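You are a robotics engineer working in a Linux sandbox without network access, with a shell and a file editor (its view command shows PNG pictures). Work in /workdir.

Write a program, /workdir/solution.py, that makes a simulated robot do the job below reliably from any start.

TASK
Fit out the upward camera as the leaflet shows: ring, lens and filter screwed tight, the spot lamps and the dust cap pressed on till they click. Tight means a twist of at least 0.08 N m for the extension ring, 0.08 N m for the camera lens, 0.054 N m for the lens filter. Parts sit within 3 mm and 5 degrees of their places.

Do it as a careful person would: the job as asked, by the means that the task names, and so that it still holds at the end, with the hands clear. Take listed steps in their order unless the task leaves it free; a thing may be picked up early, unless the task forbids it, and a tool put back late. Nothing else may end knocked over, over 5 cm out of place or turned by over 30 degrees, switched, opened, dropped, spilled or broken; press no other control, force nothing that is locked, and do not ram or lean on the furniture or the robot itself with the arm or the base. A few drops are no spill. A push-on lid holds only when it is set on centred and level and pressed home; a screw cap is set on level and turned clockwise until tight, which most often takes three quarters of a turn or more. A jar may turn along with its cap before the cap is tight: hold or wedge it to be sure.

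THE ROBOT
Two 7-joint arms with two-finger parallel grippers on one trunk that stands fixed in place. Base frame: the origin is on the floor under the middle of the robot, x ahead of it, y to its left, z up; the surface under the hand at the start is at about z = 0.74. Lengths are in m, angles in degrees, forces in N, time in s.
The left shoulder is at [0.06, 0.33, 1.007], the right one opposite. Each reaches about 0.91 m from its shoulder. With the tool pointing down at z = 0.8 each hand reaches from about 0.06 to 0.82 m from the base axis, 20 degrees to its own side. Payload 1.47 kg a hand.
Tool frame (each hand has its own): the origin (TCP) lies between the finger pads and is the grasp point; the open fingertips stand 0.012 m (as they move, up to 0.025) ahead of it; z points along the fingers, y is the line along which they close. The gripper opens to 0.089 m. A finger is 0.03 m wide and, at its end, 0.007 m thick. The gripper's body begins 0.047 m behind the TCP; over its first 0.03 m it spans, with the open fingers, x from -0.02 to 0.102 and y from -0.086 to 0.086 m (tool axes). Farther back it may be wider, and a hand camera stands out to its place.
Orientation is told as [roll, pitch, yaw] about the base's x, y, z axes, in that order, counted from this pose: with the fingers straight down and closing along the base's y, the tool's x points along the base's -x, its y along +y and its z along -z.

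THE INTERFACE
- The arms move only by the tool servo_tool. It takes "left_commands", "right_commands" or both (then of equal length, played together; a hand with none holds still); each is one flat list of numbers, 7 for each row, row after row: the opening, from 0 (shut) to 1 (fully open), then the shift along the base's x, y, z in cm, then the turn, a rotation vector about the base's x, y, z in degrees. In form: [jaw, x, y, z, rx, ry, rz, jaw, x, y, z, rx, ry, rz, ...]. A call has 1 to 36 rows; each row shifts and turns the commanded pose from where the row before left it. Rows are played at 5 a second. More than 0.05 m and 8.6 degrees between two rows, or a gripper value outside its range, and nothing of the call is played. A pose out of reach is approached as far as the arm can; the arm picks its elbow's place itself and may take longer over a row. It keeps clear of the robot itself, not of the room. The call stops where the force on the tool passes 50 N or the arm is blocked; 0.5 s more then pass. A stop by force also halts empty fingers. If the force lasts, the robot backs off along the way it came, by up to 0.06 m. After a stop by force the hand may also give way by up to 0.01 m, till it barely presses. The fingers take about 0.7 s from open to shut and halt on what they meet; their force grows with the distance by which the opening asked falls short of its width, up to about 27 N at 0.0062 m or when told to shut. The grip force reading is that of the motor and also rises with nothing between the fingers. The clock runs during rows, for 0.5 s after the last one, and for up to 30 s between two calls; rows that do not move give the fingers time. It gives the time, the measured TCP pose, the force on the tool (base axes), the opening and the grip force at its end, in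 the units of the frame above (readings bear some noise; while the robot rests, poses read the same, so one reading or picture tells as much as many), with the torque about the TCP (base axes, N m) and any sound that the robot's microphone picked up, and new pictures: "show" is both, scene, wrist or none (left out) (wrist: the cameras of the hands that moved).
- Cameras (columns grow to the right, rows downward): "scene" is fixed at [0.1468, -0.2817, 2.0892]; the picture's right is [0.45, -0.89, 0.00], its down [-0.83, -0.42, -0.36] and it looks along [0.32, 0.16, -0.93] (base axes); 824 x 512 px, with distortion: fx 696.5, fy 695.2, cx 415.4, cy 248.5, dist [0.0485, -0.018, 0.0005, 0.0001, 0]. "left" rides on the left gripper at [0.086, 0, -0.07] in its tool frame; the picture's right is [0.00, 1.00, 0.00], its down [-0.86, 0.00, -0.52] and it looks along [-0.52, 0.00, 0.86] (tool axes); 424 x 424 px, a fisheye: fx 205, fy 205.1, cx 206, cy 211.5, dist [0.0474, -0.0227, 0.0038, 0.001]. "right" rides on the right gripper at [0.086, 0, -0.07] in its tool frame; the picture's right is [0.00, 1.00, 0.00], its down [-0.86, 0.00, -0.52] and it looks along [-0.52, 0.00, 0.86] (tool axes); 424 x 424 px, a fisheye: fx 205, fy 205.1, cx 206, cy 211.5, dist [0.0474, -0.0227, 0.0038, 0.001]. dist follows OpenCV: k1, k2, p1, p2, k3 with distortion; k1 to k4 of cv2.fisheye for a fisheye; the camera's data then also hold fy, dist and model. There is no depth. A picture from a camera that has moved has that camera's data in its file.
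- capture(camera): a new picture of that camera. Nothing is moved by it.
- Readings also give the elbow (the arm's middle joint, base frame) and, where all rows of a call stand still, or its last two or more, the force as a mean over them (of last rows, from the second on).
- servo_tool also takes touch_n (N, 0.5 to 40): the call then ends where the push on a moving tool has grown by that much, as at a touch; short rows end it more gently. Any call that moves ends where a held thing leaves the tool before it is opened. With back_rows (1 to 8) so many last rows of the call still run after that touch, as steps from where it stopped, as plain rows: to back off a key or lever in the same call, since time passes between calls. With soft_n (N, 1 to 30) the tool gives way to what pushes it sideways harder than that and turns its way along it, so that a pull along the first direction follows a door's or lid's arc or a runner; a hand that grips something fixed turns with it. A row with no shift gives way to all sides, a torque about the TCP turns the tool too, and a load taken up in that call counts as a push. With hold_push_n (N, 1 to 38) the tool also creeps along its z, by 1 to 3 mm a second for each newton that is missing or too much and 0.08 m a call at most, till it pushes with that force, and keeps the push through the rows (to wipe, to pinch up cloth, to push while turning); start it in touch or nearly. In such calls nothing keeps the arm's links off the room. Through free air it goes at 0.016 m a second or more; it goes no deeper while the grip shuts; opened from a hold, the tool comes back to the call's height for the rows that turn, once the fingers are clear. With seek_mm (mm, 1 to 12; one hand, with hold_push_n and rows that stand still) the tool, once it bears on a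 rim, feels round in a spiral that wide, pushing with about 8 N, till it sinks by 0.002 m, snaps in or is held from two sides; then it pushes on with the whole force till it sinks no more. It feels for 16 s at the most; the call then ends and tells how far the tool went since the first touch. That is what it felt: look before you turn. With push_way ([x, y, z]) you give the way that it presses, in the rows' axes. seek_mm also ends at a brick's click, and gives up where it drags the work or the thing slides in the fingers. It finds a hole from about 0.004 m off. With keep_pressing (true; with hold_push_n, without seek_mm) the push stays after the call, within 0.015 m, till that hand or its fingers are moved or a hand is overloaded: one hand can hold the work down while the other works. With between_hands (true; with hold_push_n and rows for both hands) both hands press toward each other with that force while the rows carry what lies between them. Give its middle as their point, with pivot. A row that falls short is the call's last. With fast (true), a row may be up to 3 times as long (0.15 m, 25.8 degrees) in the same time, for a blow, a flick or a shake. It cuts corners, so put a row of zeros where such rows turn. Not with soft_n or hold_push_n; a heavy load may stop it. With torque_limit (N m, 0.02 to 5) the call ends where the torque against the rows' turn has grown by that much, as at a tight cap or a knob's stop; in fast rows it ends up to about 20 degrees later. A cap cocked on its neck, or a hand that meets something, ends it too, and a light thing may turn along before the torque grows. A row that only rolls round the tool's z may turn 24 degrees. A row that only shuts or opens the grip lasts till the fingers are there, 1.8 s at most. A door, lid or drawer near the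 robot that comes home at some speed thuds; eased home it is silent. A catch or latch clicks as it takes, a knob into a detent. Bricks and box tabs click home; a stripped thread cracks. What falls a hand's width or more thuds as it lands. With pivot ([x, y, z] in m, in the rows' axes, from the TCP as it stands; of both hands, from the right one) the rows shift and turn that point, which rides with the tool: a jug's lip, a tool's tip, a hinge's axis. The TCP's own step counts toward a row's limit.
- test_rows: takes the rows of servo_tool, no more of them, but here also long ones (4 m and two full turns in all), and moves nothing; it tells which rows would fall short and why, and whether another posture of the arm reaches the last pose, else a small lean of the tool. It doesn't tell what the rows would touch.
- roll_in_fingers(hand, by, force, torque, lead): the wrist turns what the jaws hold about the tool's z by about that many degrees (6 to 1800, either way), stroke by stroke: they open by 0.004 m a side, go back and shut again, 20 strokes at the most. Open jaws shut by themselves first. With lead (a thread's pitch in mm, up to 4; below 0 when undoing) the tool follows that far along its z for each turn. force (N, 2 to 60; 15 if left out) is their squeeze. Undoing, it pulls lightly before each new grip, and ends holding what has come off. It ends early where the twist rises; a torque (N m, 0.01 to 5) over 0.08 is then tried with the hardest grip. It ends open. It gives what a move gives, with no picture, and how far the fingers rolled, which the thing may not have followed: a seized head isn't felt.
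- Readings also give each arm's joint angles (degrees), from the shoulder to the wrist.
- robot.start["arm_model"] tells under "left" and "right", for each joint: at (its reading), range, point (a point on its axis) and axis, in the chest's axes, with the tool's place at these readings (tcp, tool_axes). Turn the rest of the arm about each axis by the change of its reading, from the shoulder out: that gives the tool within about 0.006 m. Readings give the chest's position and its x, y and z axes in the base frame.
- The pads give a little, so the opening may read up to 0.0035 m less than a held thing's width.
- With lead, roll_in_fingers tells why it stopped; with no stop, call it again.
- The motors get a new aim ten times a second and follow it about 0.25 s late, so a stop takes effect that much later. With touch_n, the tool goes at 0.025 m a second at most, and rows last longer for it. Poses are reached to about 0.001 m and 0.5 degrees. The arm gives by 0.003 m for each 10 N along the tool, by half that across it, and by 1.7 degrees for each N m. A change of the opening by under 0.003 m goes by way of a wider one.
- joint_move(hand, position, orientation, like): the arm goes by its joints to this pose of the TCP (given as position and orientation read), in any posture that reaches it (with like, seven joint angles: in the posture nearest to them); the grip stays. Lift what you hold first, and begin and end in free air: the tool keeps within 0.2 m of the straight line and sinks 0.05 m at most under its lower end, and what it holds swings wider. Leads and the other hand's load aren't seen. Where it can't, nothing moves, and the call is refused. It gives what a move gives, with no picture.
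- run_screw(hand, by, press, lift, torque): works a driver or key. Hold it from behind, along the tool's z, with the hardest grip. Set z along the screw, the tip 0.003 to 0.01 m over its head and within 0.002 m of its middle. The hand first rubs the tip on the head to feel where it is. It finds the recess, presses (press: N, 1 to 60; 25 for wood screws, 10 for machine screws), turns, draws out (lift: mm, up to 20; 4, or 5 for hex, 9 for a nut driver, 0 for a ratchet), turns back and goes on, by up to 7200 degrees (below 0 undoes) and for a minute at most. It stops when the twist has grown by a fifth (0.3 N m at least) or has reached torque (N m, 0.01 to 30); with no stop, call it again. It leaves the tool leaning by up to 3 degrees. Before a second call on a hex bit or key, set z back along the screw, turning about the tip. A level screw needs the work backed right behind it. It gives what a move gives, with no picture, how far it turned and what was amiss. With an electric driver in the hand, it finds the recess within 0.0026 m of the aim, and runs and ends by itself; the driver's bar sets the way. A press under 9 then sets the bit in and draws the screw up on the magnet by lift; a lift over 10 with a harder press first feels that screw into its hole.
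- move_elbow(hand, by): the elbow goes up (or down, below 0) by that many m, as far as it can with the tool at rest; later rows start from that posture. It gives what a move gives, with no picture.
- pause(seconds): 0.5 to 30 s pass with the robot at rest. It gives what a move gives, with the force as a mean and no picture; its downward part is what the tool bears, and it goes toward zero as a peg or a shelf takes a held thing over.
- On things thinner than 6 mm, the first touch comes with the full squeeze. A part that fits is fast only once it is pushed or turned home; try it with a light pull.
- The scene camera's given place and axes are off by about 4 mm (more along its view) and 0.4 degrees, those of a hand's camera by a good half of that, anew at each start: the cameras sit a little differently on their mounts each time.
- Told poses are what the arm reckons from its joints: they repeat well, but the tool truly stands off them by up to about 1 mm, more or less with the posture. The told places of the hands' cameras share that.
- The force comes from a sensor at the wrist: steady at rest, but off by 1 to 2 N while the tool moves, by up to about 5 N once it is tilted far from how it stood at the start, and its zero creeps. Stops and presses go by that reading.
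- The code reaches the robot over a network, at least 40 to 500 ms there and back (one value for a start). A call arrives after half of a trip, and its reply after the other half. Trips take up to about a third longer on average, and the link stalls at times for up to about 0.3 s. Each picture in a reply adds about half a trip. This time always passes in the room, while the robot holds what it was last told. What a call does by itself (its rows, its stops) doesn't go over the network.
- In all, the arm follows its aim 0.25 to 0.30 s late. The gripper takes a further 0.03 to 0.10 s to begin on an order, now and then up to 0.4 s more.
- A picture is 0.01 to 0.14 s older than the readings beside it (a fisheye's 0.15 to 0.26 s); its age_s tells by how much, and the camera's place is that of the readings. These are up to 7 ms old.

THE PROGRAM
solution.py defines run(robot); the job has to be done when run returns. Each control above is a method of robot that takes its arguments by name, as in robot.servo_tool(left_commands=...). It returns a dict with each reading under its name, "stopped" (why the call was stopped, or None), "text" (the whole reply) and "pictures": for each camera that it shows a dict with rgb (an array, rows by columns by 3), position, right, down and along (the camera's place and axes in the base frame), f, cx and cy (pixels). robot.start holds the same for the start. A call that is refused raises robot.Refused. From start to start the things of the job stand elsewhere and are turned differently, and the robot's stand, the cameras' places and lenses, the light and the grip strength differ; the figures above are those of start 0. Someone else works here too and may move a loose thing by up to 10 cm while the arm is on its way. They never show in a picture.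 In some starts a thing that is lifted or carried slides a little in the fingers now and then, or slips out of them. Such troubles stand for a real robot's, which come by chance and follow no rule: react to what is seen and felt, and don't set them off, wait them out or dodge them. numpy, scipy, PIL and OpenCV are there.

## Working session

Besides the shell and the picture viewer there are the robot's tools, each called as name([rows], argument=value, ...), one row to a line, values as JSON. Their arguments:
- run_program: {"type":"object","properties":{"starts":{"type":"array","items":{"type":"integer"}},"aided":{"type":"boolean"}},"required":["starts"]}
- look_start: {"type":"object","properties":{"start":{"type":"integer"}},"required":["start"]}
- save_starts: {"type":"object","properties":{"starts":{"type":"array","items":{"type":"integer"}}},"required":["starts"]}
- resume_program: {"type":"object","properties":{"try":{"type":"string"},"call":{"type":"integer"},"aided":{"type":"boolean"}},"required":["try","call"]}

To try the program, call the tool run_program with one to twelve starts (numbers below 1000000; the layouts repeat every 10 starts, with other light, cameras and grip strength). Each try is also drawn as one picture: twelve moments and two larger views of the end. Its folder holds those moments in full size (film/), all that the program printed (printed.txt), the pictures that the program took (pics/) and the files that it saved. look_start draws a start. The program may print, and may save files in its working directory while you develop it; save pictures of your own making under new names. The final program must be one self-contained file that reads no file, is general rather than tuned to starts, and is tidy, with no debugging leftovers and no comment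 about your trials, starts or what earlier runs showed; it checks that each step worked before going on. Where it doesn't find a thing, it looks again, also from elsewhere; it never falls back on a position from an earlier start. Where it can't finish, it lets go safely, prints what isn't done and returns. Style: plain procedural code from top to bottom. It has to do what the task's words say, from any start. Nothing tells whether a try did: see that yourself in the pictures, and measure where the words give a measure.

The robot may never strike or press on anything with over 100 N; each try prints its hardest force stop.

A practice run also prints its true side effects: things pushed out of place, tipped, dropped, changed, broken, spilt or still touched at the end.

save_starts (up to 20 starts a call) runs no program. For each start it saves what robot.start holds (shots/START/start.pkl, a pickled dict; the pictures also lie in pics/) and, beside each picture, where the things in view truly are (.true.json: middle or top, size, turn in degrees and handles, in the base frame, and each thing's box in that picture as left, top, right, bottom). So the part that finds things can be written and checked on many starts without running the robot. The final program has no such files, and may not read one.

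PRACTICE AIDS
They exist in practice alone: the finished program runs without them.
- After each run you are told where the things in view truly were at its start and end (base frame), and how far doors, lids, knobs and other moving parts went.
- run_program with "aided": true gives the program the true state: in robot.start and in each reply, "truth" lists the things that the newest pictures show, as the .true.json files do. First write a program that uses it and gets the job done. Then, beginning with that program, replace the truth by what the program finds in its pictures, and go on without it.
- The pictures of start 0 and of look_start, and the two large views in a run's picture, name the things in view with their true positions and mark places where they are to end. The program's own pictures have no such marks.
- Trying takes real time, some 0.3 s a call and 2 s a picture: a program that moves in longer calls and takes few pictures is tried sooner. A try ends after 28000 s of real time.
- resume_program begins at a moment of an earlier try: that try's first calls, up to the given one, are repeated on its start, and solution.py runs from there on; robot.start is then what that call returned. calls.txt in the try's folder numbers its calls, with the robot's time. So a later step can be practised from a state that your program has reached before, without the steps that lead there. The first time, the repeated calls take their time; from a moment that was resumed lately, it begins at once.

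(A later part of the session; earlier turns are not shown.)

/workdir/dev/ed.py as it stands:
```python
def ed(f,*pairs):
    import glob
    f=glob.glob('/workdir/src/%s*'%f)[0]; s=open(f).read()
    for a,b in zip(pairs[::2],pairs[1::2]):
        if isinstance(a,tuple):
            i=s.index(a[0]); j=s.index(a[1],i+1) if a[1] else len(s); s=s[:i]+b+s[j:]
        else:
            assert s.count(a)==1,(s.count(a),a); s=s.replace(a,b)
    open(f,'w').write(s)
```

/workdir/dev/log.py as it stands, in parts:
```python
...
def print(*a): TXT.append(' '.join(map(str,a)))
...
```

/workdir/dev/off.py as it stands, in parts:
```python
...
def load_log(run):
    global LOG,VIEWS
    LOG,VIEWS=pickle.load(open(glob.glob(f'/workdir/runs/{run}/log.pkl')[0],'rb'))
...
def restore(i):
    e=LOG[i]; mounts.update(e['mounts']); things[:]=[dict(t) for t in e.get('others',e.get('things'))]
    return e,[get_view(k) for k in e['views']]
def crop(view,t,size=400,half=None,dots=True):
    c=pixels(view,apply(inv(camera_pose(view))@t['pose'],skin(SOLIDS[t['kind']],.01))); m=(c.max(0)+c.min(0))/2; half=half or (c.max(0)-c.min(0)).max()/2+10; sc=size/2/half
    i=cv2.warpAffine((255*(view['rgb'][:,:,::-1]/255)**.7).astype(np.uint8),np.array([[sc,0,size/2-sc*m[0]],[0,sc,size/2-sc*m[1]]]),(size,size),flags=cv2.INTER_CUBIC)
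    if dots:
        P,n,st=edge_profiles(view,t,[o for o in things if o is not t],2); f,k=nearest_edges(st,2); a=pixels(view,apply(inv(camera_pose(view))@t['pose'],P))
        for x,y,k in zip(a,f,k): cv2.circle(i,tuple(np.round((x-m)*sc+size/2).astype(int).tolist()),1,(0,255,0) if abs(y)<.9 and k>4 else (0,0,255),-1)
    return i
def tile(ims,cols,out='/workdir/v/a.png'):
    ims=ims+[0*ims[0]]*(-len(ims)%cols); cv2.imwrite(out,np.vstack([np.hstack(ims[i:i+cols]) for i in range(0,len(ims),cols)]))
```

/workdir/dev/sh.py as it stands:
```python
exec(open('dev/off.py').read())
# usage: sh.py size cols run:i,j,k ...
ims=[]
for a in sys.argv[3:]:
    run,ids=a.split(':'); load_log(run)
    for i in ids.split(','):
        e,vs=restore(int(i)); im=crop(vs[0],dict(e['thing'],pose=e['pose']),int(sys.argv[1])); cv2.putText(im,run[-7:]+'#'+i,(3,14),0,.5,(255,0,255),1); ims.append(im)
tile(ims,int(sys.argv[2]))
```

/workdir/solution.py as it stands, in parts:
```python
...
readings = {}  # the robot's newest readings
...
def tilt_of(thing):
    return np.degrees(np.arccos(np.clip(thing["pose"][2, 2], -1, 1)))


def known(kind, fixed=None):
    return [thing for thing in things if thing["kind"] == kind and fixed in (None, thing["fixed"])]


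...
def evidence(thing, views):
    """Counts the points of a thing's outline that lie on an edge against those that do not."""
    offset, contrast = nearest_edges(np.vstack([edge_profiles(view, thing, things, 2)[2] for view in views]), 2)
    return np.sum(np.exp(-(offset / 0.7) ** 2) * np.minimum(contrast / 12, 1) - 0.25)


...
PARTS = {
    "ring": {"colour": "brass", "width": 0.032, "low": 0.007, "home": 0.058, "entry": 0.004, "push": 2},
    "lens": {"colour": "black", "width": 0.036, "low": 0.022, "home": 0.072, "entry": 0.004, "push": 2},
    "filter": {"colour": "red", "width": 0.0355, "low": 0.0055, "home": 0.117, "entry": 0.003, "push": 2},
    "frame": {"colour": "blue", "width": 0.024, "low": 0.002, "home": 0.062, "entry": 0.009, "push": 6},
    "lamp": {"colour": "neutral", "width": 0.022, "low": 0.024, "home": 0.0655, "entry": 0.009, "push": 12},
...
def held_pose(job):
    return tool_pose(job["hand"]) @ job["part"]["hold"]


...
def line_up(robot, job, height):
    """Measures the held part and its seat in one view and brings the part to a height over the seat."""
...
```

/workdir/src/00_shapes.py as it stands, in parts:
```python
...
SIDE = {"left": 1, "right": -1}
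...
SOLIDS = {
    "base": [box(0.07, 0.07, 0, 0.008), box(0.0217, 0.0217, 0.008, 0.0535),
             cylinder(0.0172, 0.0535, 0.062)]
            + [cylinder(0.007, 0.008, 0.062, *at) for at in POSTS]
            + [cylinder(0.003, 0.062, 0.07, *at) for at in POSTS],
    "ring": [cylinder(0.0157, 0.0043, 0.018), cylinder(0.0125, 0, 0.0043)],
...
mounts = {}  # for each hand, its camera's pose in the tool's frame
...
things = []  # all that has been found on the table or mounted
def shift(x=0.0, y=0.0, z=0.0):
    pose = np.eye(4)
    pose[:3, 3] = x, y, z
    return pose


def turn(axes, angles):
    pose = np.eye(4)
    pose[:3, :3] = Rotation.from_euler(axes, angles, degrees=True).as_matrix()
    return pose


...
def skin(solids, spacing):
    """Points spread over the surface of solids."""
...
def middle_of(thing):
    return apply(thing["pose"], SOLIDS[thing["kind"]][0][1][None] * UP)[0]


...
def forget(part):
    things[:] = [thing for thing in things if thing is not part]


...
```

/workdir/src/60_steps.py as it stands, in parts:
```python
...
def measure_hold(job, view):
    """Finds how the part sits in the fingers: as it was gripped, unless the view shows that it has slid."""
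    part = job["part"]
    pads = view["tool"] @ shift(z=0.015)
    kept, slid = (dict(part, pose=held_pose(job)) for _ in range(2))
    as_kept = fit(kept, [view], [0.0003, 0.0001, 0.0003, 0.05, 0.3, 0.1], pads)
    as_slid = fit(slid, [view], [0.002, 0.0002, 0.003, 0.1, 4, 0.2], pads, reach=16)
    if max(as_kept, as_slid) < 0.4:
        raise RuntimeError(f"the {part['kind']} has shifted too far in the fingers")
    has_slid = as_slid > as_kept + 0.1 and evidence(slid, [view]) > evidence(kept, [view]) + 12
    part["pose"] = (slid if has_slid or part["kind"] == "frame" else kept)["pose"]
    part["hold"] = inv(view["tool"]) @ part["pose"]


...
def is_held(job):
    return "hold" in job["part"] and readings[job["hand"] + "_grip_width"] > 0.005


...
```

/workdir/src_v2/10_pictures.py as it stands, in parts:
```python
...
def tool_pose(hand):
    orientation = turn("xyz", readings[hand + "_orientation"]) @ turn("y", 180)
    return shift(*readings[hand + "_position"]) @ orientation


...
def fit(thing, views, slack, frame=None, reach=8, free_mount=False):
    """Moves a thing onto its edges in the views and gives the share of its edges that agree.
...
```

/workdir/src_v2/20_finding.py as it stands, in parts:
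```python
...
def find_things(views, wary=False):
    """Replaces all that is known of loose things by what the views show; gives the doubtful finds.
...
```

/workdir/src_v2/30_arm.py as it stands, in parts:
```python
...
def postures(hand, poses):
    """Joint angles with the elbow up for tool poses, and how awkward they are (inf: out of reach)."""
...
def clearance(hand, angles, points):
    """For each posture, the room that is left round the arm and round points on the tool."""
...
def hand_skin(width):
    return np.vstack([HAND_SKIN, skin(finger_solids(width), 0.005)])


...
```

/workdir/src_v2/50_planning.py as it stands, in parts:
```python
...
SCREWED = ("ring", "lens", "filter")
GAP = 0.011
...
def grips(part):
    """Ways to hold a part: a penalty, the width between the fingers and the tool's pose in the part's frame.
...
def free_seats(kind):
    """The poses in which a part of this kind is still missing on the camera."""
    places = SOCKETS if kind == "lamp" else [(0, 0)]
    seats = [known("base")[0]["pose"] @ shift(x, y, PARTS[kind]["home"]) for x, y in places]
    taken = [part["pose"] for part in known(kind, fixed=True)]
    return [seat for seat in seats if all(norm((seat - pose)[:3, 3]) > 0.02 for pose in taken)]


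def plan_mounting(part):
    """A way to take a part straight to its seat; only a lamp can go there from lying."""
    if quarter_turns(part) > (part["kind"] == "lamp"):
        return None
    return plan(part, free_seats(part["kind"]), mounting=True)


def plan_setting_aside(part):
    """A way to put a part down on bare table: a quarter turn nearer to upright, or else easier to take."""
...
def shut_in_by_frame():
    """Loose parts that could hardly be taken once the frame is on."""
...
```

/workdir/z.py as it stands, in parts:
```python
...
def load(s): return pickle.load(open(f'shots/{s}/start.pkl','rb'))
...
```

```bash
cd /workdir && sed -n '/fit#7[0-9]/,+0p;/TROUBLE/p;/^The/p' runs/024_start46/log.txt 2>/dev/null | tail -20; cat > /tmp/q.py <<'E'
exec(open('dev/off.py').read())
d=[d for d in pickle.load(open('/tmp/held.pkl','rb')) if d['run']=='024_start46' and d['i']==74][0]
mounts.update(d['mounts']); things[:]=d['things']; v=dict(d['view']); v['smooth']=cv2.GaussianBlur(v["rgb"].astype(np.float32), (0, 0), 0.6)
pads=v['tool']@shift(z=.015); slid=dict(d['thing']); fit(slid,[v],[0.002, 0.0002, 0.003, 0.1, 4, 0.2],pads,reach=16)
tile([crop(v,d['thing'],400,55,False),crop(v,d['thing'],400,55),crop(v,slid,400,55)],3,'/tmp/v.png')
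E
python /tmp/q.py; grep -n "fit#7[0-9]\|^The\|TROUBLE" runs/024_start46/printed.txt | head -20
```

```text
TROUBLE 382.6 lens the lens is not held as it should be
  fit#70 t887 r lamp q0.66 d [0.4 0.9 1.1] [0.8 0.5 0. ]
  fit#71 t895 r lamp q0.52 d [-1.   0.5 -0.1] [ 0.   0.  -2.5]
  fit#72 t898 r lamp q0.46 d [ 0.2 -0.2 -0.1] [0.  0.  1.8]
  fit#73 t913 r lamp q0.27 d [-0.5  0.  -0.2] [-0. -0. -0.]
  fit#74 t913 r lamp q0.47 d [-1.3  0.1 -2.1] [-0.   0.1 -0. ]
  fit#75 t916 r lamp q0.44 d [ 0.  0. -0.] [-0. -0. -0.]
  fit#76 t916 r lamp q0.48 d [ 0.6  0.  -1.1] [ 0.  -0.3  0. ]
  fit#77 t923 r lamp q0.61 d [ 1.  -0.9 -1.2] [ 0.  -0.3  0.5]
  fit#78 t931 r lamp q0.57 d [ 0.4 -1.1  0. ] [ 0.   0.  -1.2]
  fit#79 t934 r lamp q0.60 d [0.3 0.3 0. ] [0.  0.  0.3]
1:TROUBLE 382.6 lens the lens is not held as it should be
```

View /tmp/v.png

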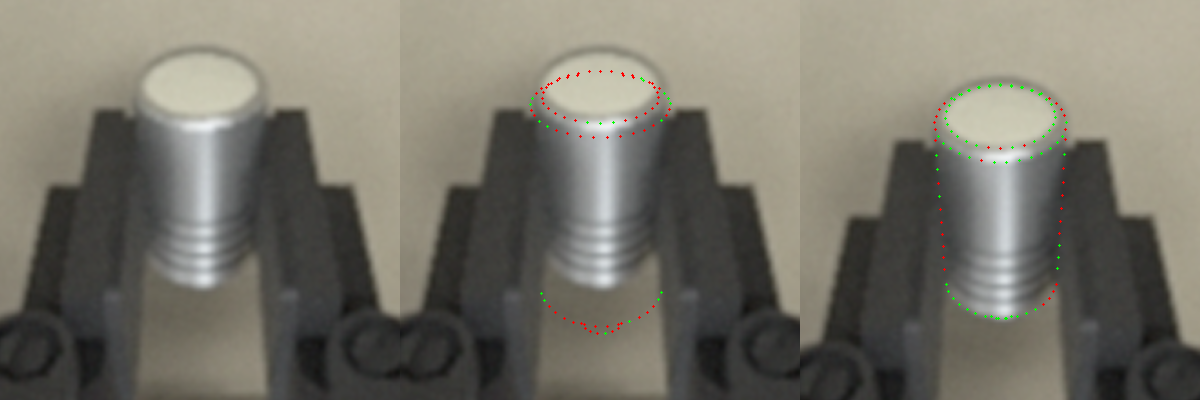

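```bash
cd /workdir && python - <<'E'
exec(open('dev/ed.py').read())
ed('60','has_slid = as_slid > as_kept + 0.1 and evidence(','has_slid = evidence(')
E
cat > dev/r12.py <<'E'

# ---- test: abort each part once over its seat
_so2=set_on; DONE=[]
def set_on(robot,job):
    k=job['part']['kind']; key=(k,len(known(k,fixed=True)))
    if job['mounting'] and key not in DONE and k in('lens','frame','lamp','cap'):
        DONE.append(key)
        for h in (0.012,0.004): line_up(robot,job,PARTS[k]['entry']+h)
        raise RuntimeError('test abort, tilt at source %.0f'%tilt_of(dict(pose=job['source'])))
    return _so2(robot,job)
_lg=let_go
def let_go(robot,job):
    if is_held(job) and norm((held_pose(job)-job['source'])[:3,3])<.05: print('TROUBLE put back off by',np.round((held_pose(job)-job['source'])[:3,3]*1000,1),readings['stopped'] and readings['stopped'][:50])
    _lg(robot,job)
E
cat src/*.py dev/log.py dev/r12.py > solution.py; awk 'length>120' src/*.py
```

```text
(no output)
```

run_program(starts=[83,85], aided=true)

```text
start 83: the program ran to its end; ended at 1840 s after 1132 calls; force stops 0; side effects: none; picture: runs/035_start83/film.png
truly, at the start (base frame, m): lamp frame middle [0.48, -0.533, 0.746], turned -7.0 degrees; extension ring middle [0.449, -0.404, 0.749], turned -88.0 degrees; camera lens middle [0.55, -0.088, 0.764], turned -67.0 degrees; lens filter middle [0.694, -0.358, 0.747], turned 56.0 degrees; spot lamp middle [0.583, -0.678, 0.763], turned 119.0 degrees; spot lamp middle [0.696, -0.665, 0.751], turned -86.0 degrees; spot lamp middle [0.65, -0.519, 0.751], turned -75.0 degrees; spot lamp middle [0.665, -0.728, 0.763], turned -107.0 degrees; dust cap middle [0.687, -0.048, 0.746], turned 109.0 degrees; lamp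 holder middle [0.745, -0.567, 0.748], turned -87.0 degrees
truly, at the end (base frame, m): lamp frame middle [0.59, -0.36, 0.808], turned 0.0 degrees; extension ring middle [0.59, -0.36, 0.807], turned -29.0 degrees; camera lens middle [0.59, -0.36, 0.836], turned -52.0 degrees; lens filter middle [0.59, -0.36, 0.865], turned 102.0 degrees; spot lamp middle [0.642, -0.36, 0.829], turned 150.0 degrees; spot lamp middle [0.59, -0.412, 0.829], turned 165.0 degrees; spot lamp middle [0.59, -0.308, 0.829], turned 35.0 degrees; spot lamp middle [0.538, -0.36, 0.829], turned -80.0 degrees; dust cap middle [0.59, -0.36, 0.873], turned 79.0 degrees
The lens needs another attempt: test abort, tilt at source 0
TROUBLE put back off by [ 0.5 -0.1  0.3] stopped in row 27 (right hand): the force on the t
TROUBLE insp#23 lens [ 0.551 -0.088  0.767] 6 tilt 0 q739.79
The frame needs another attempt: test abort, tilt at source 0
TROUBLE put back off by [0.2 0.1 0.4] stopped in row 36 (right hand): the force on the t
TROUBLE insp#52 frame [ 0.481 -0.533  0.746] 6 tilt 0 q989.75
The lamp needs another attempt: test abort, tilt at source 0
TROUBLE put back off by [ 0.1 -0.5  0.4] stopped in row 27 (right hand): the force on the t
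TROUBLE insp#72 lamp [ 0.583 -0.679  0.767] 6 tilt 0 q206.01
The lamp needs another attempt: test abort, tilt at source 0
TROUBLE put back off by [-0.4  1.   1.9] stopped in row 26 (right hand): the force on the t
TROUBLE insp#92 lamp [ 0.664 -0.726  0.767] 6 tilt 0 q144.87
The lamp needs another attempt: test abort, tilt at source 90
TROUBLE put back off by [0.3 0.5 2.8] stopped in row 25 (right hand): the force on the t
TROUBLE insp#112 lamp [ 0.693 -0.665  0.751] 6 tilt 90 q141.29
The lamp needs another attempt: test abort, tilt at source 90
TROUBLE put back off by [ 0.7  0.4 19.6] stopped in row 18 (right hand): the force on the t
TROUBLE insp#132 lamp [ 0.642 -0.522  0.751] 6 tilt 90 q196.49
The cap needs another attempt: test abort, tilt at source 0
TROUBLE put back off by [-0.4 -0.1 -0.1] stopped in row 27 (right hand): the force on the t
TROUBLE insp#152 cap [ 0.686 -0.047  0.746] 6 tilt 0 q364.23
END t 1839.4 cpu 294

start 85: the program ran to its end; ended at 1040 s after 587 calls; force stops 0; side effects: none; picture: runs/035_start85/film.png
truly, at the start (base frame, m): lamp frame middle [0.511, -0.122, 0.746], turned 175.0 degrees; extension ring middle [0.719, 0.168, 0.749], turned 71.0 degrees; camera lens middle [0.642, 0.181, 0.764], turned 113.0 degrees; lens filter middle [0.519, 0.162, 0.747], turned 153.0 degrees; spot lamp middle [0.541, 0.027, 0.771], turned 154.0 degrees; spot lamp middle [0.753, -0.018, 0.763], turned 105.0 degrees; spot lamp middle [0.635, -0.212, 0.751], turned -84.0 degrees; spot lamp middle [0.656, -0.282, 0.763], turned 53.0 degrees; dust cap middle [0.388, 0.166, 0.746], turned 168.0 degrees; lamp holder middle [0.682, -0.144, 0.748], turned -84.0 degrees
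truly, at the end (base frame, m): lamp frame middle [0.511, -0.122, 0.746], turned 175.0 degrees; extension ring middle [0.59, 0.04, 0.807], turned 100.0 degrees; camera lens middle [0.59, 0.04, 0.836], turned 176.0 degrees; lens filter middle [0.59, 0.04, 0.865], turned -162.0 degrees; spot lamp middle [0.541, 0.027, 0.771], turned 154.0 degrees; spot lamp middle [0.753, -0.018, 0.763], turned 105.0 degrees; spot lamp middle [0.635, -0.212, 0.751], turned -84.0 degrees; spot lamp middle [0.656, -0.282, 0.763], turned 53.0 degrees; dust cap middle [0.388, 0.166, 0.746], turned 168.0 degrees
The lens needs another attempt: the left arm was stopped: stopped (left hand): the held thing left the tool; the commanded pose is now the measured one
TROUBLE insp#17 lens [0.664 0.156 0.758] 6 tilt 90 q581.77
TROUBLE aside lens left -45 0.036 [0. 0. 1.] 488.8
The lens needs another attempt: test abort, tilt at source 0
TROUBLE put back off by [ 0.1 -0.2  0.2] stopped in row 27 (left hand): the force on the to
TROUBLE insp#35 lens [0.45  0.048 0.767] 6 tilt 0 q594.12
Not done: frame, lamp, cap (no loose frame can be gripped)
END t 1039.8 cpu 168
```

```bash
cd /workdir && cp final_v2.py solution.py; grep -n "find#" runs/035_start85/log.txt | cut -c1-420; tail -n 8 runs/035_start85/log.txt | cut -c1-200; echo; grep -n -B14 -A2 "19.6\]" runs/035_start83/log.txt | cut -c1-200
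```

```text
1:  find#0 t45 n8 leaflet(0.819,0.042)1.3 base(0.590,0.041)1.0 tote(0.916,0.472)1.3 book(0.910,-0.381)1.6 holder(0.683,-0.144)1.8 frame(0.510,-0.122)1.4 cap(0.388,0.168)1.7 filter(0.519,0.164)1.4 ring(0.719,0.169)1.5 lens(0.642,0.183)1.5 lamp(0.656,-0.281)1.5 lamp(0.753,-0.019)1.5 lamp(0.540,0.027)1.3 lamp~(0.631,-0.207)1.0
4:  find#3 t208 n9 leaflet(0.819,0.043)1.3 tote(0.915,0.473)1.2 book(0.910,-0.380)1.7 holder(0.682,-0.144)1.8 frame(0.511,-0.122)1.6 cap(0.388,0.166)1.9 filter(0.519,0.162)1.6 ring(0.719,0.169)1.5 lens(0.643,0.182)1.6 lamp(0.753,-0.018)1.5 lamp(0.656,-0.281)1.4 lamp(0.541,0.027)1.2 lamp~(0.631,-0.207)1.2
24:  find#16 t422 n9 leaflet(0.819,0.043)1.3 tote(0.916,0.473)1.4 book(0.910,-0.380)1.7 holder(0.682,-0.144)1.8 frame(0.511,-0.122)1.6 cap(0.388,0.166)1.9 filter(0.519,0.162)1.6 lamp(0.753,-0.018)1.5 lamp(0.656,-0.281)1.5 lamp(0.541,0.027)1.2 lamp~(0.631,-0.208)1.2
48:  find#34 t622 n9 leaflet(0.819,0.043)1.3 tote(0.914,0.473)1.3 book(0.910,-0.381)1.7 holder(0.682,-0.144)1.8 frame(0.511,-0.122)1.6 cap(0.388,0.166)1.9 filter(0.519,0.162)1.6 lamp(0.753,-0.018)1.6 lamp(0.656,-0.281)1.4 lamp(0.541,0.027)1.2 lamp~(0.631,-0.209)1.2
76:  find#54 t1013 n9 leaflet(0.819,0.043)1.3 tote(0.915,0.473)1.3 book(0.910,-0.381)1.7 holder(0.682,-0.144)1.8 frame(0.510,-0.122)1.6 cap(0.388,0.166)1.9 lamp(0.753,-0.018)1.5 lamp(0.656,-0.282)1.5 lamp~(0.631,-0.210)1.2 lamp(0.541,0.027)1.2
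  fit#52 t852 l base q0.84 d [-0.1 -0.1 -0.3] [0.  0.  0.1]
  press False [ 0.6 -0.4  3. ] [1.7, 0.1, 2.8]
  tight filter 0.370
  fit#53 t961 l filter q0.73 d [ 0.3  0.3 -1.3] [-0.4 -0.  -0. ]
  on_seat True
  find#54 t1013 n9 leaflet(0.819,0.043)1.3 tote(0.915,0.473)1.3 book(0.910,-0.381)1.7 holder(0.682,-0.144)1.8 frame(0.510,-0.122)1.6 cap(0.388,0.166)1.9 lamp(0.753,-0.018)1.5 lamp(0.656,-0.282)1.5 lam
Not done: frame, lamp, cap (no loose frame can be gripped)
END t 1039.8 cpu 168

163-  fit#120 t1466 r frame q0.87 d [-0.   0.3  0.4] [-0. -0. -0.]
164-  press False [ 0.2 -0.5  8.8] [-2.8, 0.9, 14.0]
165-  fit#121 t1485 r lamp q0.78 d [-0.5 -0.5  0.3] [0.5 0.5 0. ]
166-  on_seat True
167- lamp right -45 0.022 [0. 0. 1.] 1484.6
168-  fit#122 t1496 r lamp q0.71 d [-0.5  0.   0. ] [ 0.  -0.   1.3]
169-  fit#123 t1499 r lamp q0.76 d [-0.1 -0.2  0. ] [ 0.  -0.  -0.5]
170-  fit#124 t1514 r lamp q0.49 d [ 0.  -0.  -0.1] [ 0. -0.  0.]
171-  fit#125 t1514 r lamp q0.66 d [ 1.7  2.8 -0.4] [ 5.4 -3.1  0. ]
172-  fit#126 t1514 r frame q0.87 d [-0.2 -0.4  0. ] [0. 0. 0.]
173-  fit#127 t1518 r lamp q0.45 d [ 0. -0.  0.] [ 0. -0.  0.]
174-  fit#128 t1518 r lamp q0.63 d [ 2.   3.3 -0.2] [ 5.8 -3.4  0. ]
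175-  fit#129 t1518 r frame q0.88 d [-0.  -0.  -0.3] [0.  0.  0.1]
176-The lamp needs another attempt: test abort, tilt at source 90
177:TROUBLE put back off by [ 0.7  0.4 19.6] stopped in row 18 (right hand): the force on the t
178-  fit#130 t1538 r lamp q0.00 d [0. 0. 0.] [-0.  0.  0.]
179-  on_seat False
```

```bash
cd /workdir && cat > /tmp/q.py <<'E'
exec(open('dev/off.py').read())
load_log('035_start85')
for i in (3,54):
    e,vs=restore(i); find_things(vs)
    if i==3:
        for k in SCREWED: forget(known(k)[0]); things.append(dict(kind=k,pose=free_seats(k)[0],fixed=True))
    S=shut_in_by_frame(); print(i,[(t['kind'],middle_of(t)) for t in S],known('base')[0]['pose'][:3,3])
    for t in S:
        j=plan_setting_aside(t); print('aside',j and (j['hand'],j['cost']))
        for pen,w,g in grips(t):
            for h in SIDE:
                T=np.array([t['pose']@turn('z',a)@g for a in range(0,360,15)]); A,c=postures(h,T); r=clearance(h,A,hand_skin(w+GAP)); ok=np.isfinite(c)
                print(pen,h,np.round(np.sort(r[ok])[-4:]*1000,1))
    print('frame',bool(plan_mounting(known('frame')[0])))
E
python /tmp/q.py; sed -n 140,166p runs/035_start83/log.txt | cut -c1-160;  python dev/sh.py 400 3 035_start83:122,123,124,125,117,119 && cp v/a.png /tmp/v.png
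```

```text
3 [('lamp', array([0.5411, 0.0268, 0.7746]))] [0.5898 0.0396 0.7397]
aside ('right', np.float64(10.825201930179537))
0.0 left [-4.   0.7  0.7  1.1]
0.0 right [-4.  -4.   0.7  1.1]
1.0 left [-2.7 -2.7 -2.7 -2.7]
1.0 right [-2.7 -2.7 -2.7 -2.7]
2.0 left [-2.5 -0.8  0.9  2.5]
2.0 right [-2.5 -0.8  0.9  2.5]
3.0 left [-1.5  0.3  0.9  2.5]
3.0 right [-1.5  0.3  0.9  2.5]
4.0 left [-0.6 -0.5  0.3  2.5]
4.0 right [-0.5  0.3  2.1  2.5]
frame True
54 [('lamp', array([0.541 , 0.0268, 0.7751]))] [0.5899 0.0407 0.7401]
aside None
0.0 left [-3.3  0.6  0.9  1.4]
0.0 right [-3.8 -3.3  0.6  0.9]
1.0 left [-2.6 -2.6 -2.6 -2.6]
1.0 right [-2.6 -2.6 -2.6 -2.6]
2.0 left [-1.7 -0.6  0.6  1.6]
2.0 right [-1.7 -0.6  0.6  1.6]
3.0 left [-1.5 -0.5  1.1  1.6]
3.0 right [-1.5 -0.5  1.1  1.6]
4.0 left [-0.5 -0.4 -0.3  1.6]
4.0 right [-0.4 -0.3  1.2  1.6]
frame True
 lamp right -45 0.022 [0. 0. 1.] 1294.7
  fit#102 t1311 r lamp q0.69 d [-0.3 -0.   0. ] [ 0.  -0.  -0.4]
  fit#103 t1314 r lamp q0.52 d [-0.3 -0.2  0. ] [ 0.  -0.  -0.7]
  fit#104 t1325 r lamp q0.67 d [ 0.  -0.  -0.2] [-0. -0.  0.]
  fit#105 t1325 r lamp q0.70 d [-0.7  1.4 -0.4] [1.5 0.9 0. ]
  fit#106 t1325 r frame q0.87 d [-0.   0.  -0.4] [ 0.  -0.  -0.1]
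  fit#107 t1329 r lamp q0.57 d [ 0.  -0.1 -0.2] [-0. -0.  0.]
  fit#108 t1329 r lamp q0.64 d [ 1.3 -2.4 -0.5] [-3.2 -1.9  0. ]
  fit#109 t1329 r frame q0.84 d [-0.1 -0.   0.1] [ 0. -0.  0.]
The lamp needs another attempt: test abort, tilt at source 90
TROUBLE put back off by [0.3 0.5 2.8] stopped in row 25 (right hand): the force on the t
  fit#110 t1348 r lamp q0.00 d [0. 0. 0.] [ 0. -0. -0.]
  on_seat False
  find#111 t1383 n10 leaflet(0.813,-0.409)1.2 tote(0.914,0.072)1.2 book(0.911,-0.780)1.7 holder(0.745,-0.567)1.9 cap(0.686,-0.048)1.8 lamp~(0.646,-0.520)1.4
TROUBLE insp#112 lamp [ 0.693 -0.665  0.751] 6 tilt 90 q141.29
 lamp right -45 0.022 [0. 0. 1.] 1431.3
  fit#113 t1448 r lamp q0.58 d [-0.2 -0.5  0. ] [-0.   0.  -0.7]
  fit#114 t1450 r lamp q0.70 d [-0.1 -0.1  0. ] [ 0.  -0.  -0.3]
  fit#115 t1462 r lamp q0.62 d [ 0.  -0.  -0.4] [-0. -0.  0.]
  fit#116 t1462 r lamp q0.73 d [-1.1  1.8 -0.7] [2.2 1.2 0. ]
  fit#117 t1462 r frame q0.88 d [ 0.2 -0.1 -0.3] [ 0. -0. -0.]
  fit#118 t1466 r lamp q0.61 d [-0.  -0.1 -0.3] [-0. -0.  0.]
  fit#119 t1466 r lamp q0.68 d [ 1.2 -2.2 -0.5] [-3.  -1.8  0. ]
  fit#120 t1466 r frame q0.87 d [-0.   0.3  0.4] [-0. -0. -0.]
  press False [ 0.2 -0.5  8.8] [-2.8, 0.9, 14.0]
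  fit#121 t1485 r lamp q0.78 d [-0.5 -0.5  0.3] [0.5 0.5 0. ]
  on_seat True
```

View /tmp/v.png

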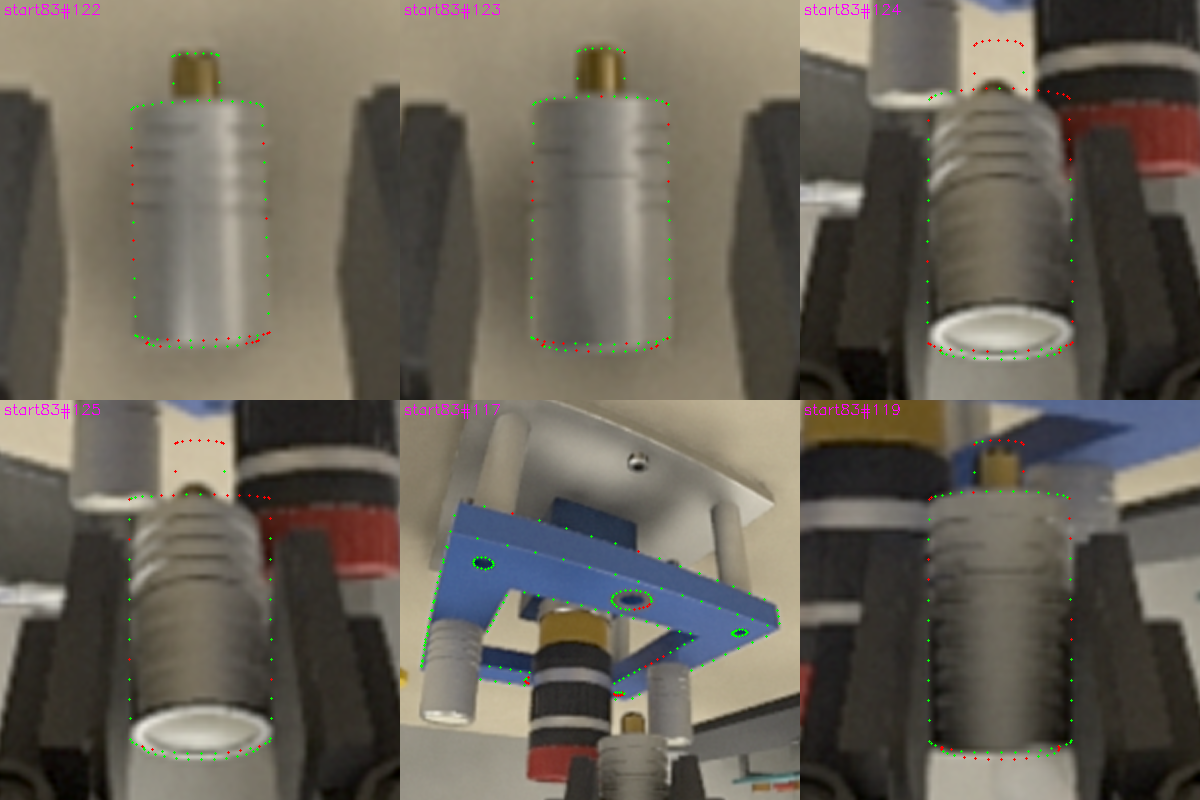

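```bash
cd /workdir && cat > /tmp/q.py <<'E'
exec(open('dev/off.py').read())
N={'ring':'extension ring','lens':'camera lens','filter':'lens filter','frame':'lamp frame','lamp':'spot lamp','cap':'dust cap'}
for run in sorted(glob.glob('runs/0[123]*/log.pkl')):
    run=run.split('/')[1]
    try: load_log(run)
    except Exception as x: continue
    if not VIEWS or not VIEWS[0][3]: continue
    prev=-9; out=[]
    for i,e in enumerate(LOG):
        if e['what']=='fit' and len(e['a'])>1 and e['a'][0][0]<.001:
            first=i-prev>3; prev=i
            if not first: continue
            h,r,p,tr=VIEWS[e['views'][0]]; readings.update(r); k=e['thing']['kind']; g=inv(e['thing']['pose'])@tool_pose(h); lean=round(np.degrees(np.arctan2(g[0,2],-g[2,2]))/5)*5
            c=(e['thing']['pose']@[0,0,skin(SOLIDS[k],.01)[:,2].max()/2,1])[:3]
            t=[t for t in tr if t['name']==N[k] and norm(t['centre']-c)<.03]
            if t: out.append('#%d %s %d: tilt %d d%s'%(i,k,lean,t[0]['tilt'],np.round((t[0]['centre']-c)@e['thing']['pose'][:3,:3]*1000).astype(int).tolist()))
    print(run,'; '.join(out))
E
python /tmp/q.py; awk '$2>1495 && $2<1520' runs/035_start83/calls.txt | tr '\n' ';'
```

```text
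011_start1 
012_start4 
014_start4 
016_start4 
017_start0 #6 ring 10: tilt 0 d[2, 1, 1]; #15 lens 0: tilt 0 d[0, 0, 0]; #24 filter 0: tilt 0 d[-1, 0, -1]; #33 frame 30: tilt 0 d[0, 0, 0]; #42 lamp 0: tilt 0 d[0, 0, 0]; #51 lamp 0: tilt 1 d[1, 1, 0]; #60 lamp 0: tilt 0 d[0, 1, 0]; #69 lamp 40: tilt 0 d[1, 0, 0]; #78 cap 0: tilt 0 d[-1, -1, 0]
017_start1 #9 ring 10: tilt 0 d[0, 0, 0]; #18 lens 20: tilt 0 d[0, 1, 0]; #27 filter 20: tilt 0 d[0, 0, 0]; #36 frame 30: tilt 0 d[1, 1, 1]; #45 lamp 0: tilt 0 d[2, 1, 0]; #54 lamp 10: tilt 0 d[-2, 1, 1]; #63 lamp 10: tilt 0 d[0, 0, 1]; #72 lamp 20: tilt 0 d[1, 0, -1]; #81 cap 10: tilt 0 d[0, 0, 0]
017_start14 #6 ring 0: tilt 0 d[1, 0, 0]; #15 lens 0: tilt 0 d[0, 0, -1]; #24 filter 0: tilt 1 d[1, 0, 0]; #33 frame 30: tilt 0 d[0, 1, -1]; #42 lamp 0: tilt 0 d[0, -1, 0]; #51 lamp 0: tilt 0 d[1, 0, 0]; #60 lamp 10: tilt 0 d[0, 0, 0]; #69 lamp 10: tilt 0 d[1, 0, 0]; #78 cap 0: tilt 0 d[0, -1, 0]
017_start2 #6 ring 0: tilt 0 d[0, 0, 1]; #15 lens 0: tilt 0 d[1, 0, 0]; #24 filter 0: tilt 0 d[1, 0, 1]; #33 frame 30: tilt 0 d[0, 0, 0]; #42 lamp 0: tilt 0 d[0, 0, -1]; #51 lamp 0: tilt 1 d[1, 0, 0]; #60 lamp 10: tilt 1 d[2, 1, 0]; #69 lamp 30: tilt 1 d[0, 0, 0]; #78 cap 10: tilt 0 d[-1, 1, 0]
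017_start3 #6 ring 0: tilt 0 d[0, 0, 0]; #15 lens 0: tilt 0 d[0, -1, -1]; #27 filter 0: tilt 0 d[0, 0, -1]; #36 frame 30: tilt 0 d[0, 0, 0]; #45 lamp 0: tilt 0 d[0, 0, 0]; #54 lamp 10: tilt 0 d[1, 0, 0]
017_start5 #6 ring 0: tilt 0 d[0, 0, 0]; #15 lens 0: tilt 0 d[0, 0, -1]; #24 filter 0: tilt 1 d[0, 0, 1]; #33 lamp 20: tilt 1 d[-1, 0, 1]; #40 frame 30: tilt 0 d[-1, 0, 0]; #49 lamp 0: tilt 0 d[0, 0, -2]; #58 lamp 0: tilt 1 d[0, 1, -4]; #67 lamp 20: tilt 0 d[0, 1, -1]; #76 lamp -45: tilt 0 d[0, 0, 0]; #85 cap 0: tilt 0 d[0, 0, 0]
017_start6 #6 ring 0: tilt 0 d[0, -1, 0]; #15 lens 0: tilt 0 d[0, -1, -1]; #24 filter 0: tilt 1 d[0, -1, 1]; #33 frame 30: tilt 0 d[0, -1, -1]; #42 lamp 0: tilt 0 d[-1, -1, -1]; #51 lamp 0: tilt 1 d[0, -1, -1]; #60 lamp 10: tilt 0 d[0, -1, 0]; #69 lamp 100: tilt 90 d[1, 0, 0]
017_start7 #6 ring 0: tilt 0 d[0, 0, 0]; #15 lens 0: tilt 0 d[0, 0, -1]; #24 filter 10: tilt 0 d[-1, 0, 0]
017_start8 #6 ring 0: tilt 1 d[0, 0, 0]; #15 lens 0: tilt 0 d[1, 1, -1]; #24 filter 0: tilt 1 d[0, 0, 0]; #33 frame 30: tilt 0 d[0, 1, -1]; #42 lamp 0: tilt 0 d[0, 1, 0]; #51 lamp 0: tilt 1 d[-1, 0, 0]; #60 lamp 0: tilt 0 d[2, 0, 0]; #69 lamp 0: tilt 1 d[-2, 0, 0]; #78 cap 0: tilt 0 d[-1, 0, 0]
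017_start9 #6 ring 0: tilt 0 d[1, 0, 0]; #15 lens 0: tilt 0 d[-1, 0, 0]; #26 filter 0: tilt 1 d[0, 0, 1]; #35 lamp 0: tilt 0 d[-1, 0, 0]; #42 frame 30: tilt 0 d[0, 0, 0]; #51 lamp 0: tilt 0 d[0, 1, 0]; #60 lamp 0: tilt 0 d[0, 0, 1]; #69 lamp 0: tilt 0 d[1, 0, 0]; #78 lamp 0: tilt 0 d[1, 0, 0]; #87 cap 0: tilt 0 d[-1, 0, 0]
021_start11 #9 ring 10: tilt 0 d[1, 1, 0]; #18 lens 20: tilt 0 d[1, 1, 1]; #27 filter 20: tilt 0 d[2, 1, 1]; #36 frame 30: tilt 0 d[0, 0, 0]; #45 lamp 0: tilt 0 d[2, -1, 0]; #54 lamp 10: tilt 0 d[1, 0, 1]; #63 lamp 10: tilt 1 d[1, 0, 0]; #72 lamp 20: tilt 1 d[0, 1, 1]; #81 cap 10: tilt 0 d[0, 1, 2]
021_start13 #6 ring 0: tilt 0 d[0, 0, 0]; #17 lens 0: tilt 0 d[1, 0, 1]; #26 filter 0: tilt 1 d[1, 0, 1]; #35 frame 30: tilt 0 d[-1, 0, 0]; #44 lamp 0: tilt 1 d[0, 0, 0]; #53 lamp 10: tilt 0 d[1, 0, 0]; #62 lamp -45: tilt 0 d[1, 0, -1]; #71 lamp -45: tilt 1 d[0, 0, 0]; #80 cap 0: tilt 0 d[-1, 0, 0]
021_start17 #6 ring 0: tilt 0 d[2, 1, 0]; #15 lens 0: tilt 0 d[2, 1, -1]; #26 filter 0: tilt 0 d[-1, 0, 0]; #35 frame 30: tilt 0 d[0, 0, 0]; #44 lamp 0: tilt 1 d[0, 1, 0]; #53 lamp 0: tilt 0 d[0, 0, 0]; #62 lamp 0: tilt 0 d[0, 0, 0]; #71 lamp 0: tilt 0 d[0, -1, 0]; #80 cap 0: tilt 0 d[0, -1, 0]
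021_start36 #6 ring 0: tilt 0 d[1, 0, 1]; #15 lens 0: tilt 0 d[0, -1, 0]; #24 filter 0: tilt 0 d[1, -1, 1]; #33 frame 30: tilt 0 d[1, 0, 0]; #42 lamp 0: tilt 0 d[0, -1, 0]; #51 lamp 0: tilt 0 d[1, 0, 0]; #60 lamp 10: tilt 1 d[1, 0, 0]; #69 lamp 100: tilt 90 d[0, 0, 0]; #76 lamp 55: tilt 1 d[0, 0, 0]; #85 cap 0: tilt 0 d[0, -1, 2]
024_start40 #6 ring 10: tilt 0 d[0, 0, 0]
024_start41 #6 ring 10: tilt 0 d[-1, 0, 0]; #15 lens 20: tilt 0 d[1, 0, 0]; #24 filter 20: tilt 0 d[0, 0, 1]; #33 frame 30: tilt 0 d[-1, 0, 0]; #42 lamp 0: tilt 0 d[1, 0, 0]; #51 lamp 10: tilt 0 d[0, 0, 1]; #60 lamp 10: tilt 0 d[1, 0, 0]; #69 lamp 20: tilt 0 d[1, 0, 0]; #78 cap 10: tilt 0 d[0, -1, 1]
024_start42 
024_start43 #6 ring 0: tilt 0 d[1, 0, 0]; #15 lens 0: tilt 0 d[1, 0, 0]; #24 filter 0: tilt 1 d[1, 0, 0]; #33 frame 30: tilt 0 d[1, 1, 0]; #42 lamp 0: tilt 1 d[0, 1, 0]; #51 lamp 10: tilt 0 d[1, 1, 0]; #60 lamp -45: tilt 1 d[-1, 1, 0]; #69 lamp -45: tilt 1 d[-1, 0, -1]; #78 cap 0: tilt 0 d[0, 1, 0]
024_start44 #6 ring 0: tilt 0 d[1, 1, 0]; #15 lens 0: tilt 0 d[1, 1, 0]; #24 filter 0: tilt 2 d[3, 1, 1]; #33 frame 30: tilt 0 d[1, 2, 0]; #42 lamp 0: tilt 0 d[1, 1, -1]; #51 lamp 0: tilt 1 d[2, 2, 0]; #60 lamp 10: tilt 0 d[1, 0, 0]; #69 lamp 10: tilt 0 d[0, 1, -1]; #78 cap 0: tilt 0 d[0, 1, 0]
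024_start45 #6 ring 0: tilt 0 d[0, -1, 0]; #15 lens 0: tilt 0 d[1, 0, 0]; #24 filter 0: tilt 1 d[0, 0, 0]; #33 lamp 20: tilt 0 d[1, -1, -1]; #40 frame 30: tilt 0 d[0, -1, 0]; #49 lamp 0: tilt 0 d[0, 0, 1]; #58 lamp 0: tilt 0 d[0, -1, 0]; #67 lamp 20: tilt 0 d[-1, 0, 0]; #76 lamp -45: tilt 3 d[0, 0, -1]; #91 cap 0: tilt 0 d[1, 0, 0]
024_start46 #6 ring 0: tilt 0 d[0, -1, 0]; #19 lens 0: tilt 0 d[0, 0, 0]; #28 filter 0: tilt 0 d[-1, 0, 0]; #37 frame 30: tilt 6 d[0, 0, -5]; #46 lamp 0: tilt 0 d[1, 0, 1]; #55 lamp 0: tilt 0 d[2, 0, 0]; #64 lamp 10: tilt 0 d[1, 0, 0]; #73 lamp 100: tilt 80 d[9, 0, 1]; #80 lamp 55: tilt 0 d[0, -1, 0]; #89 cap 0: tilt 0 d[0, -1, 0]
024_start47 #6 ring 0: tilt 0 d[0, 0, 0]; #15 lens 0: tilt 0 d[0, -1, -1]; #24 filter 10: tilt 0 d[0, -1, 0]; #33 frame 30: tilt 0 d[1, -1, 0]; #42 lamp 0: tilt 0 d[-1, -1, 1]; #51 lamp 0: tilt 0 d[1, 0, 1]; #60 lamp 0: tilt 0 d[0, -1, 0]; #69 lamp 0: tilt 0 d[0, -1, 0]; #78 cap 0: tilt 0 d[1, 0, 0]
024_start48 #6 ring 0: tilt 0 d[0, 0, 0]; #15 lens 0: tilt 0 d[1, 0, -1]; #24 filter 0: tilt 0 d[0, 0, 1]; #33 frame 30: tilt 0 d[0, 0, -1]; #42 lamp 0: tilt 0 d[-1, 0, 0]; #51 lamp 0: tilt 0 d[1, 0, 0]; #60 lamp 0: tilt 0 d[0, 0, 0]; #69 lamp 0: tilt 0 d[0, 0, 0]; #78 cap 0: tilt 0 d[-1, 0, 0]
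024_start49 #6 ring 0: tilt 0 d[0, 1, 0]; #15 lens 0: tilt 1 d[1, 1, 0]; #24 filter 0: tilt 0 d[0, 0, 0]; #33 lamp 0: tilt 0 d[1, 0, 0]; #40 frame 30: tilt 0 d[0, 1, -1]; #49 lamp 0: tilt 0 d[1, 0, 0]; #58 lamp 0: tilt 0 d[-1, 0, 0]; #67 lamp 0: tilt 0 d[2, 1, 0]; #76 lamp 0: tilt 0 d[-1, 0, 0]; #87 cap 0: tilt 0 d[0, -1, 0]
024_start51 #6 ring 10: tilt 0 d[0, 0, 0]; #15 lens 20: tilt 0 d[0, 1, -1]; #24 filter 20: tilt 0 d[0, 1, 1]; #33 frame 30: tilt 0 d[-1, 0, 1]; #42 lamp 0: tilt 0 d[0, -1, -1]; #51 lamp 10: tilt 0 d[1, 0, -1]; #60 lamp 10: tilt 1 d[1, 1, 0]; #69 lamp 20: tilt 0 d[0, 1, -1]; #78 cap 10: tilt 0 d[-1, 1, -1]
024_start53 #6 ring 0: tilt 0 d[-1, 0, 0]; #15 lens 0: tilt 0 d[-1, 1, 0]; #24 filter 0: tilt 0 d[0, 0, 0]; #33 frame 30: tilt 0 d[-1, 0, -1]; #42 lamp 0: tilt 0 d[-1, 0, 1]; #51 lamp 10: tilt 0 d[-1, 0, 1]; #60 lamp -45: tilt 0 d[0, 0, 0]; #69 lamp -45: tilt 1 d[-1, 0, 0]; #78 cap 0: tilt 0 d[-1, 0, -1]
025_start50 
025_start52 
025_start54 
025_start57 
025_start58 
025_start59 
028_start60 #11 ring -115: tilt 90 d[0, 0, 0]; #18 ring 55: tilt 1 d[-2, 0, 2]; #25 ring 0: tilt 1 d[1, 0, 0]; #39 lens 80: tilt 90 d[0, 0, 1]; #46 lens -45: tilt 5 d[-1, 0, -2]; #53 lens 0: tilt 0 d[0, 0, 0]; #67 filter -115: tilt 90 d[-1, 0, 1]; #74 filter 55: tilt 0 d[-1, 0, 1]; #81 filter 0: tilt 0 d[0, 0, 0]; #90 frame 30: tilt 2 d[0, 0, -1]; #99 lamp 0: tilt 0 d[1, 0, 0]; #108 lamp 0: tilt 0 d[1, 0, 0]; #117 lamp 0: tilt 0 d[0, 0, 0]; #126 lamp 40: tilt 1 d[0, 0, 0]; #140 cap -125: tilt 89 d[-1, 0, 5]; #149 cap 55: tilt 1 d[-2, 0, 0]; #158 cap 0: tilt 0 d[0, 0, 1]
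028_start62 #24 ring 10: tilt 90 d[1, 0, 7]
028_start63 #11 ring 0: tilt 0 d[-1, -1, 0]; #25 lens 0: tilt 0 d[0, -1, 0]; #39 filter -125: tilt 90 d[0, -1, 0]; #46 filter 55: tilt 0 d[0, 1, -2]; #53 filter 0: tilt 0 d[0, -1, 0]; #62 frame 30: tilt 4 d[0, -1, -4]; #71 lamp 0: tilt 0 d[0, -1, 0]; #80 lamp 10: tilt 1 d[-1, -1, -9]; #89 lamp -45: tilt 1 d[-2, -1, -2]; #98 lamp -45: tilt 0 d[1, -1, 0]; #112 cap -115: tilt 95 d[0, -1, -1]; #124 cap -125: tilt 90 d[0, -1, 0]; #133 cap 55: tilt 180 d[1, 0, 1]; #147 cap -115: tilt 90 d[0, -2, 0]; #156 cap 65: tilt 180 d[0, 0, 1]; #165 cap -125: tilt 92 d[1, -1, 0]; #174 cap 55: tilt 0 d[0, 0, 1]
028_start64 #12 ring 55: tilt 0 d[0, 0, 0]; #19 ring 0: tilt 0 d[0, 0, 0]; #33 lens -45: tilt 0 d[0, 0, -1]; #43 lens 0: tilt 0 d[1, 0, 0]; #57 filter 0: tilt 0 d[0, 0, 0]; #66 frame 30: tilt 0 d[0, 0, -1]; #75 lamp 0: tilt 0 d[-1, 0, 0]; #84 lamp 0: tilt 0 d[1, 0, 0]; #93 lamp 10: tilt 0 d[1, 0, 0]; #102 lamp 10: tilt 0 d[0, 1, 0]; #116 cap 0: tilt 0 d[0, 0, 1]
028_start65 #22 ring 20: tilt 155 d[0, -1, 7]; #44 ring 10: tilt 163 d[-2, -1, 5]; #67 ring 145: tilt 89 d[0, 0, -1]; #74 ring 55: tilt 0 d[1, 0, 1]; #81 ring 0: tilt 0 d[1, 1, 0]; #106 frame 0: tilt 0 d[1, 0, 1]
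028_start66 #11 ring -35: tilt 0 d[-1, 0, 0]; #18 ring 0: tilt 0 d[0, 0, 0]; #32 lens 65: tilt 0 d[0, 0, 1]; #39 lens 0: tilt 0 d[0, 1, 0]; #53 filter -125: tilt 90 d[0, 0, 1]; #60 filter 55: tilt 0 d[-1, 0, 0]; #67 filter 0: tilt 0 d[0, 0, 0]; #76 frame 30: tilt 0 d[1, 0, 0]; #85 lamp 0: tilt 0 d[1, 1, 1]; #94 lamp 0: tilt 1 d[-2, 0, 1]; #103 lamp 10: tilt 1 d[1, 0, 0]; #112 lamp 100: tilt 90 d[0, 1, 0]; #119 lamp 55: tilt 0 d[-1, 0, 1]; #133 cap -35: tilt 0 d[0, 0, 1]; #140 cap 0: tilt 0 d[-1, 1, 1]
031_start70 #35 frame 0: tilt 0 d[0, 1, -1]; #54 lamp -45: tilt 0 d[0, 1, 0]; #63 lamp -55: tilt 1 d[0, 0, -2]; #72 lamp 40: tilt 2 d[-1, 1, -4]; #86 lamp -45: tilt 0 d[1, 0, -1]
031_start71 #23 frame 0: tilt 0 d[1, -1, 1]; #46 lamp -45: tilt 1 d[-1, 0, 1]; #65 lamp -45: tilt 1 d[-1, 0, 0]; #74 lamp -175: tilt 91 d[0, -1, 0]; #81 lamp -55: tilt 1 d[0, 0, -1]
031_start72 #28 frame 0: tilt 0 d[0, 0, -1]; #49 lamp 90: tilt 0 d[0, -1, 0]; #58 cap 10: tilt 0 d[0, 0, 0]; #65 ring 30: tilt 0 d[1, 0, -1]; #72 lamp -45: tilt 3 d[-2, 0, -2]
031_start74 #21 frame 0: tilt 0 d[-1, -1, 1]; #40 lamp 0: tilt 0 d[1, 0, 0]; #49 lamp 0: tilt 0 d[1, 0, -2]; #58 lamp 10: tilt 0 d[1, -1, 0]; #67 lamp 10: tilt 0 d[1, -1, 0]
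031_start77 #45 frame 10: tilt 0 d[-1, 0, 1]; #65 lamp 0: tilt 1 d[-3, 1, 0]; #74 lamp 0: tilt 0 d[0, 0, 1]; #83 lamp -100: tilt 90 d[1, 1, 1]; #90 lamp -45: tilt 0 d[0, 1, 0]; #99 lamp -90: tilt 90 d[1, 1, 2]; #108 lamp -45: tilt 0 d[1, 0, -1]
031_start78 #13 lamp 55: tilt 90 d[-1, 0, 0]; #20 lamp -90: tilt 90 d[0, 0, 1]; #39 frame 0: tilt 1 d[0, 0, -1]; #60 lamp -45: tilt 0 d[0, 0, -1]; #69 lamp -45: tilt 0 d[0, 1, -1]; #78 lamp 55: tilt 1 d[1, 0, 0]
035_start83 #6 ring 0: tilt 0 d[0, 0, 0]; #15 lens 0: tilt 0 d[1, 0, 0]; #26 lens 0: tilt 0 d[0, 0, -1]; #35 filter 0: tilt 0 d[1, 0, 0]; #44 frame 30: tilt 0 d[0, 0, -1]; #55 frame 30: tilt 0 d[0, 0, 0]; #64 lamp 0: tilt 0 d[0, 0, -1]; #75 lamp 0: tilt 0 d[0, 0, 1]; #84 lamp 10: tilt 1 d[0, 0, 0]; #95 lamp 10: tilt 1 d[-1, 0, -5]; #104 lamp -45: tilt 3 d[-1, 0, -1]; #115 lamp -45: tilt 4 d[-2, 0, -1]; #124 lamp -45: tilt 28 d[-12, 0, 0]; #135 lamp -45: tilt 0 d[1, 0, -1]; #144 cap 0: tilt 0 d[0, 0, 1]; #155 cap 0: tilt 0 d[1, 0, 0]
035_start85 #6 ring 0: tilt 0 d[0, -1, 0]; #20 lens -45: tilt 0 d[1, 0, 0]; #27 lens 0: tilt 0 d[0, 0, 0]; #38 lens 0: tilt 0 d[0, 0, 1]; #47 filter 0: tilt 1 d[0, -1, 1]
897 1495.2 s joint_move;898 1496.3 s pause;899 1496.4 s capture;900 1498.1 s servo_tool;901 1499.2 s pause;902 1499.3 s capture;903 1501.2 s servo_tool;904 1502.3 s servo_tool;905 1505.1 s servo_tool;906 1506.9 s joint_move;907 1508.5 s joint_move;908 1510.3 s joint_move;909 1512.0 s joint_move;910 1513.1 s joint_move;911 1514.2 s pause;912 1514.3 s capture;913 1516.7 s servo_tool;914 1517.8 s pause;915 1517.9 s capture;916 1519.3 s servo_tool;
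```

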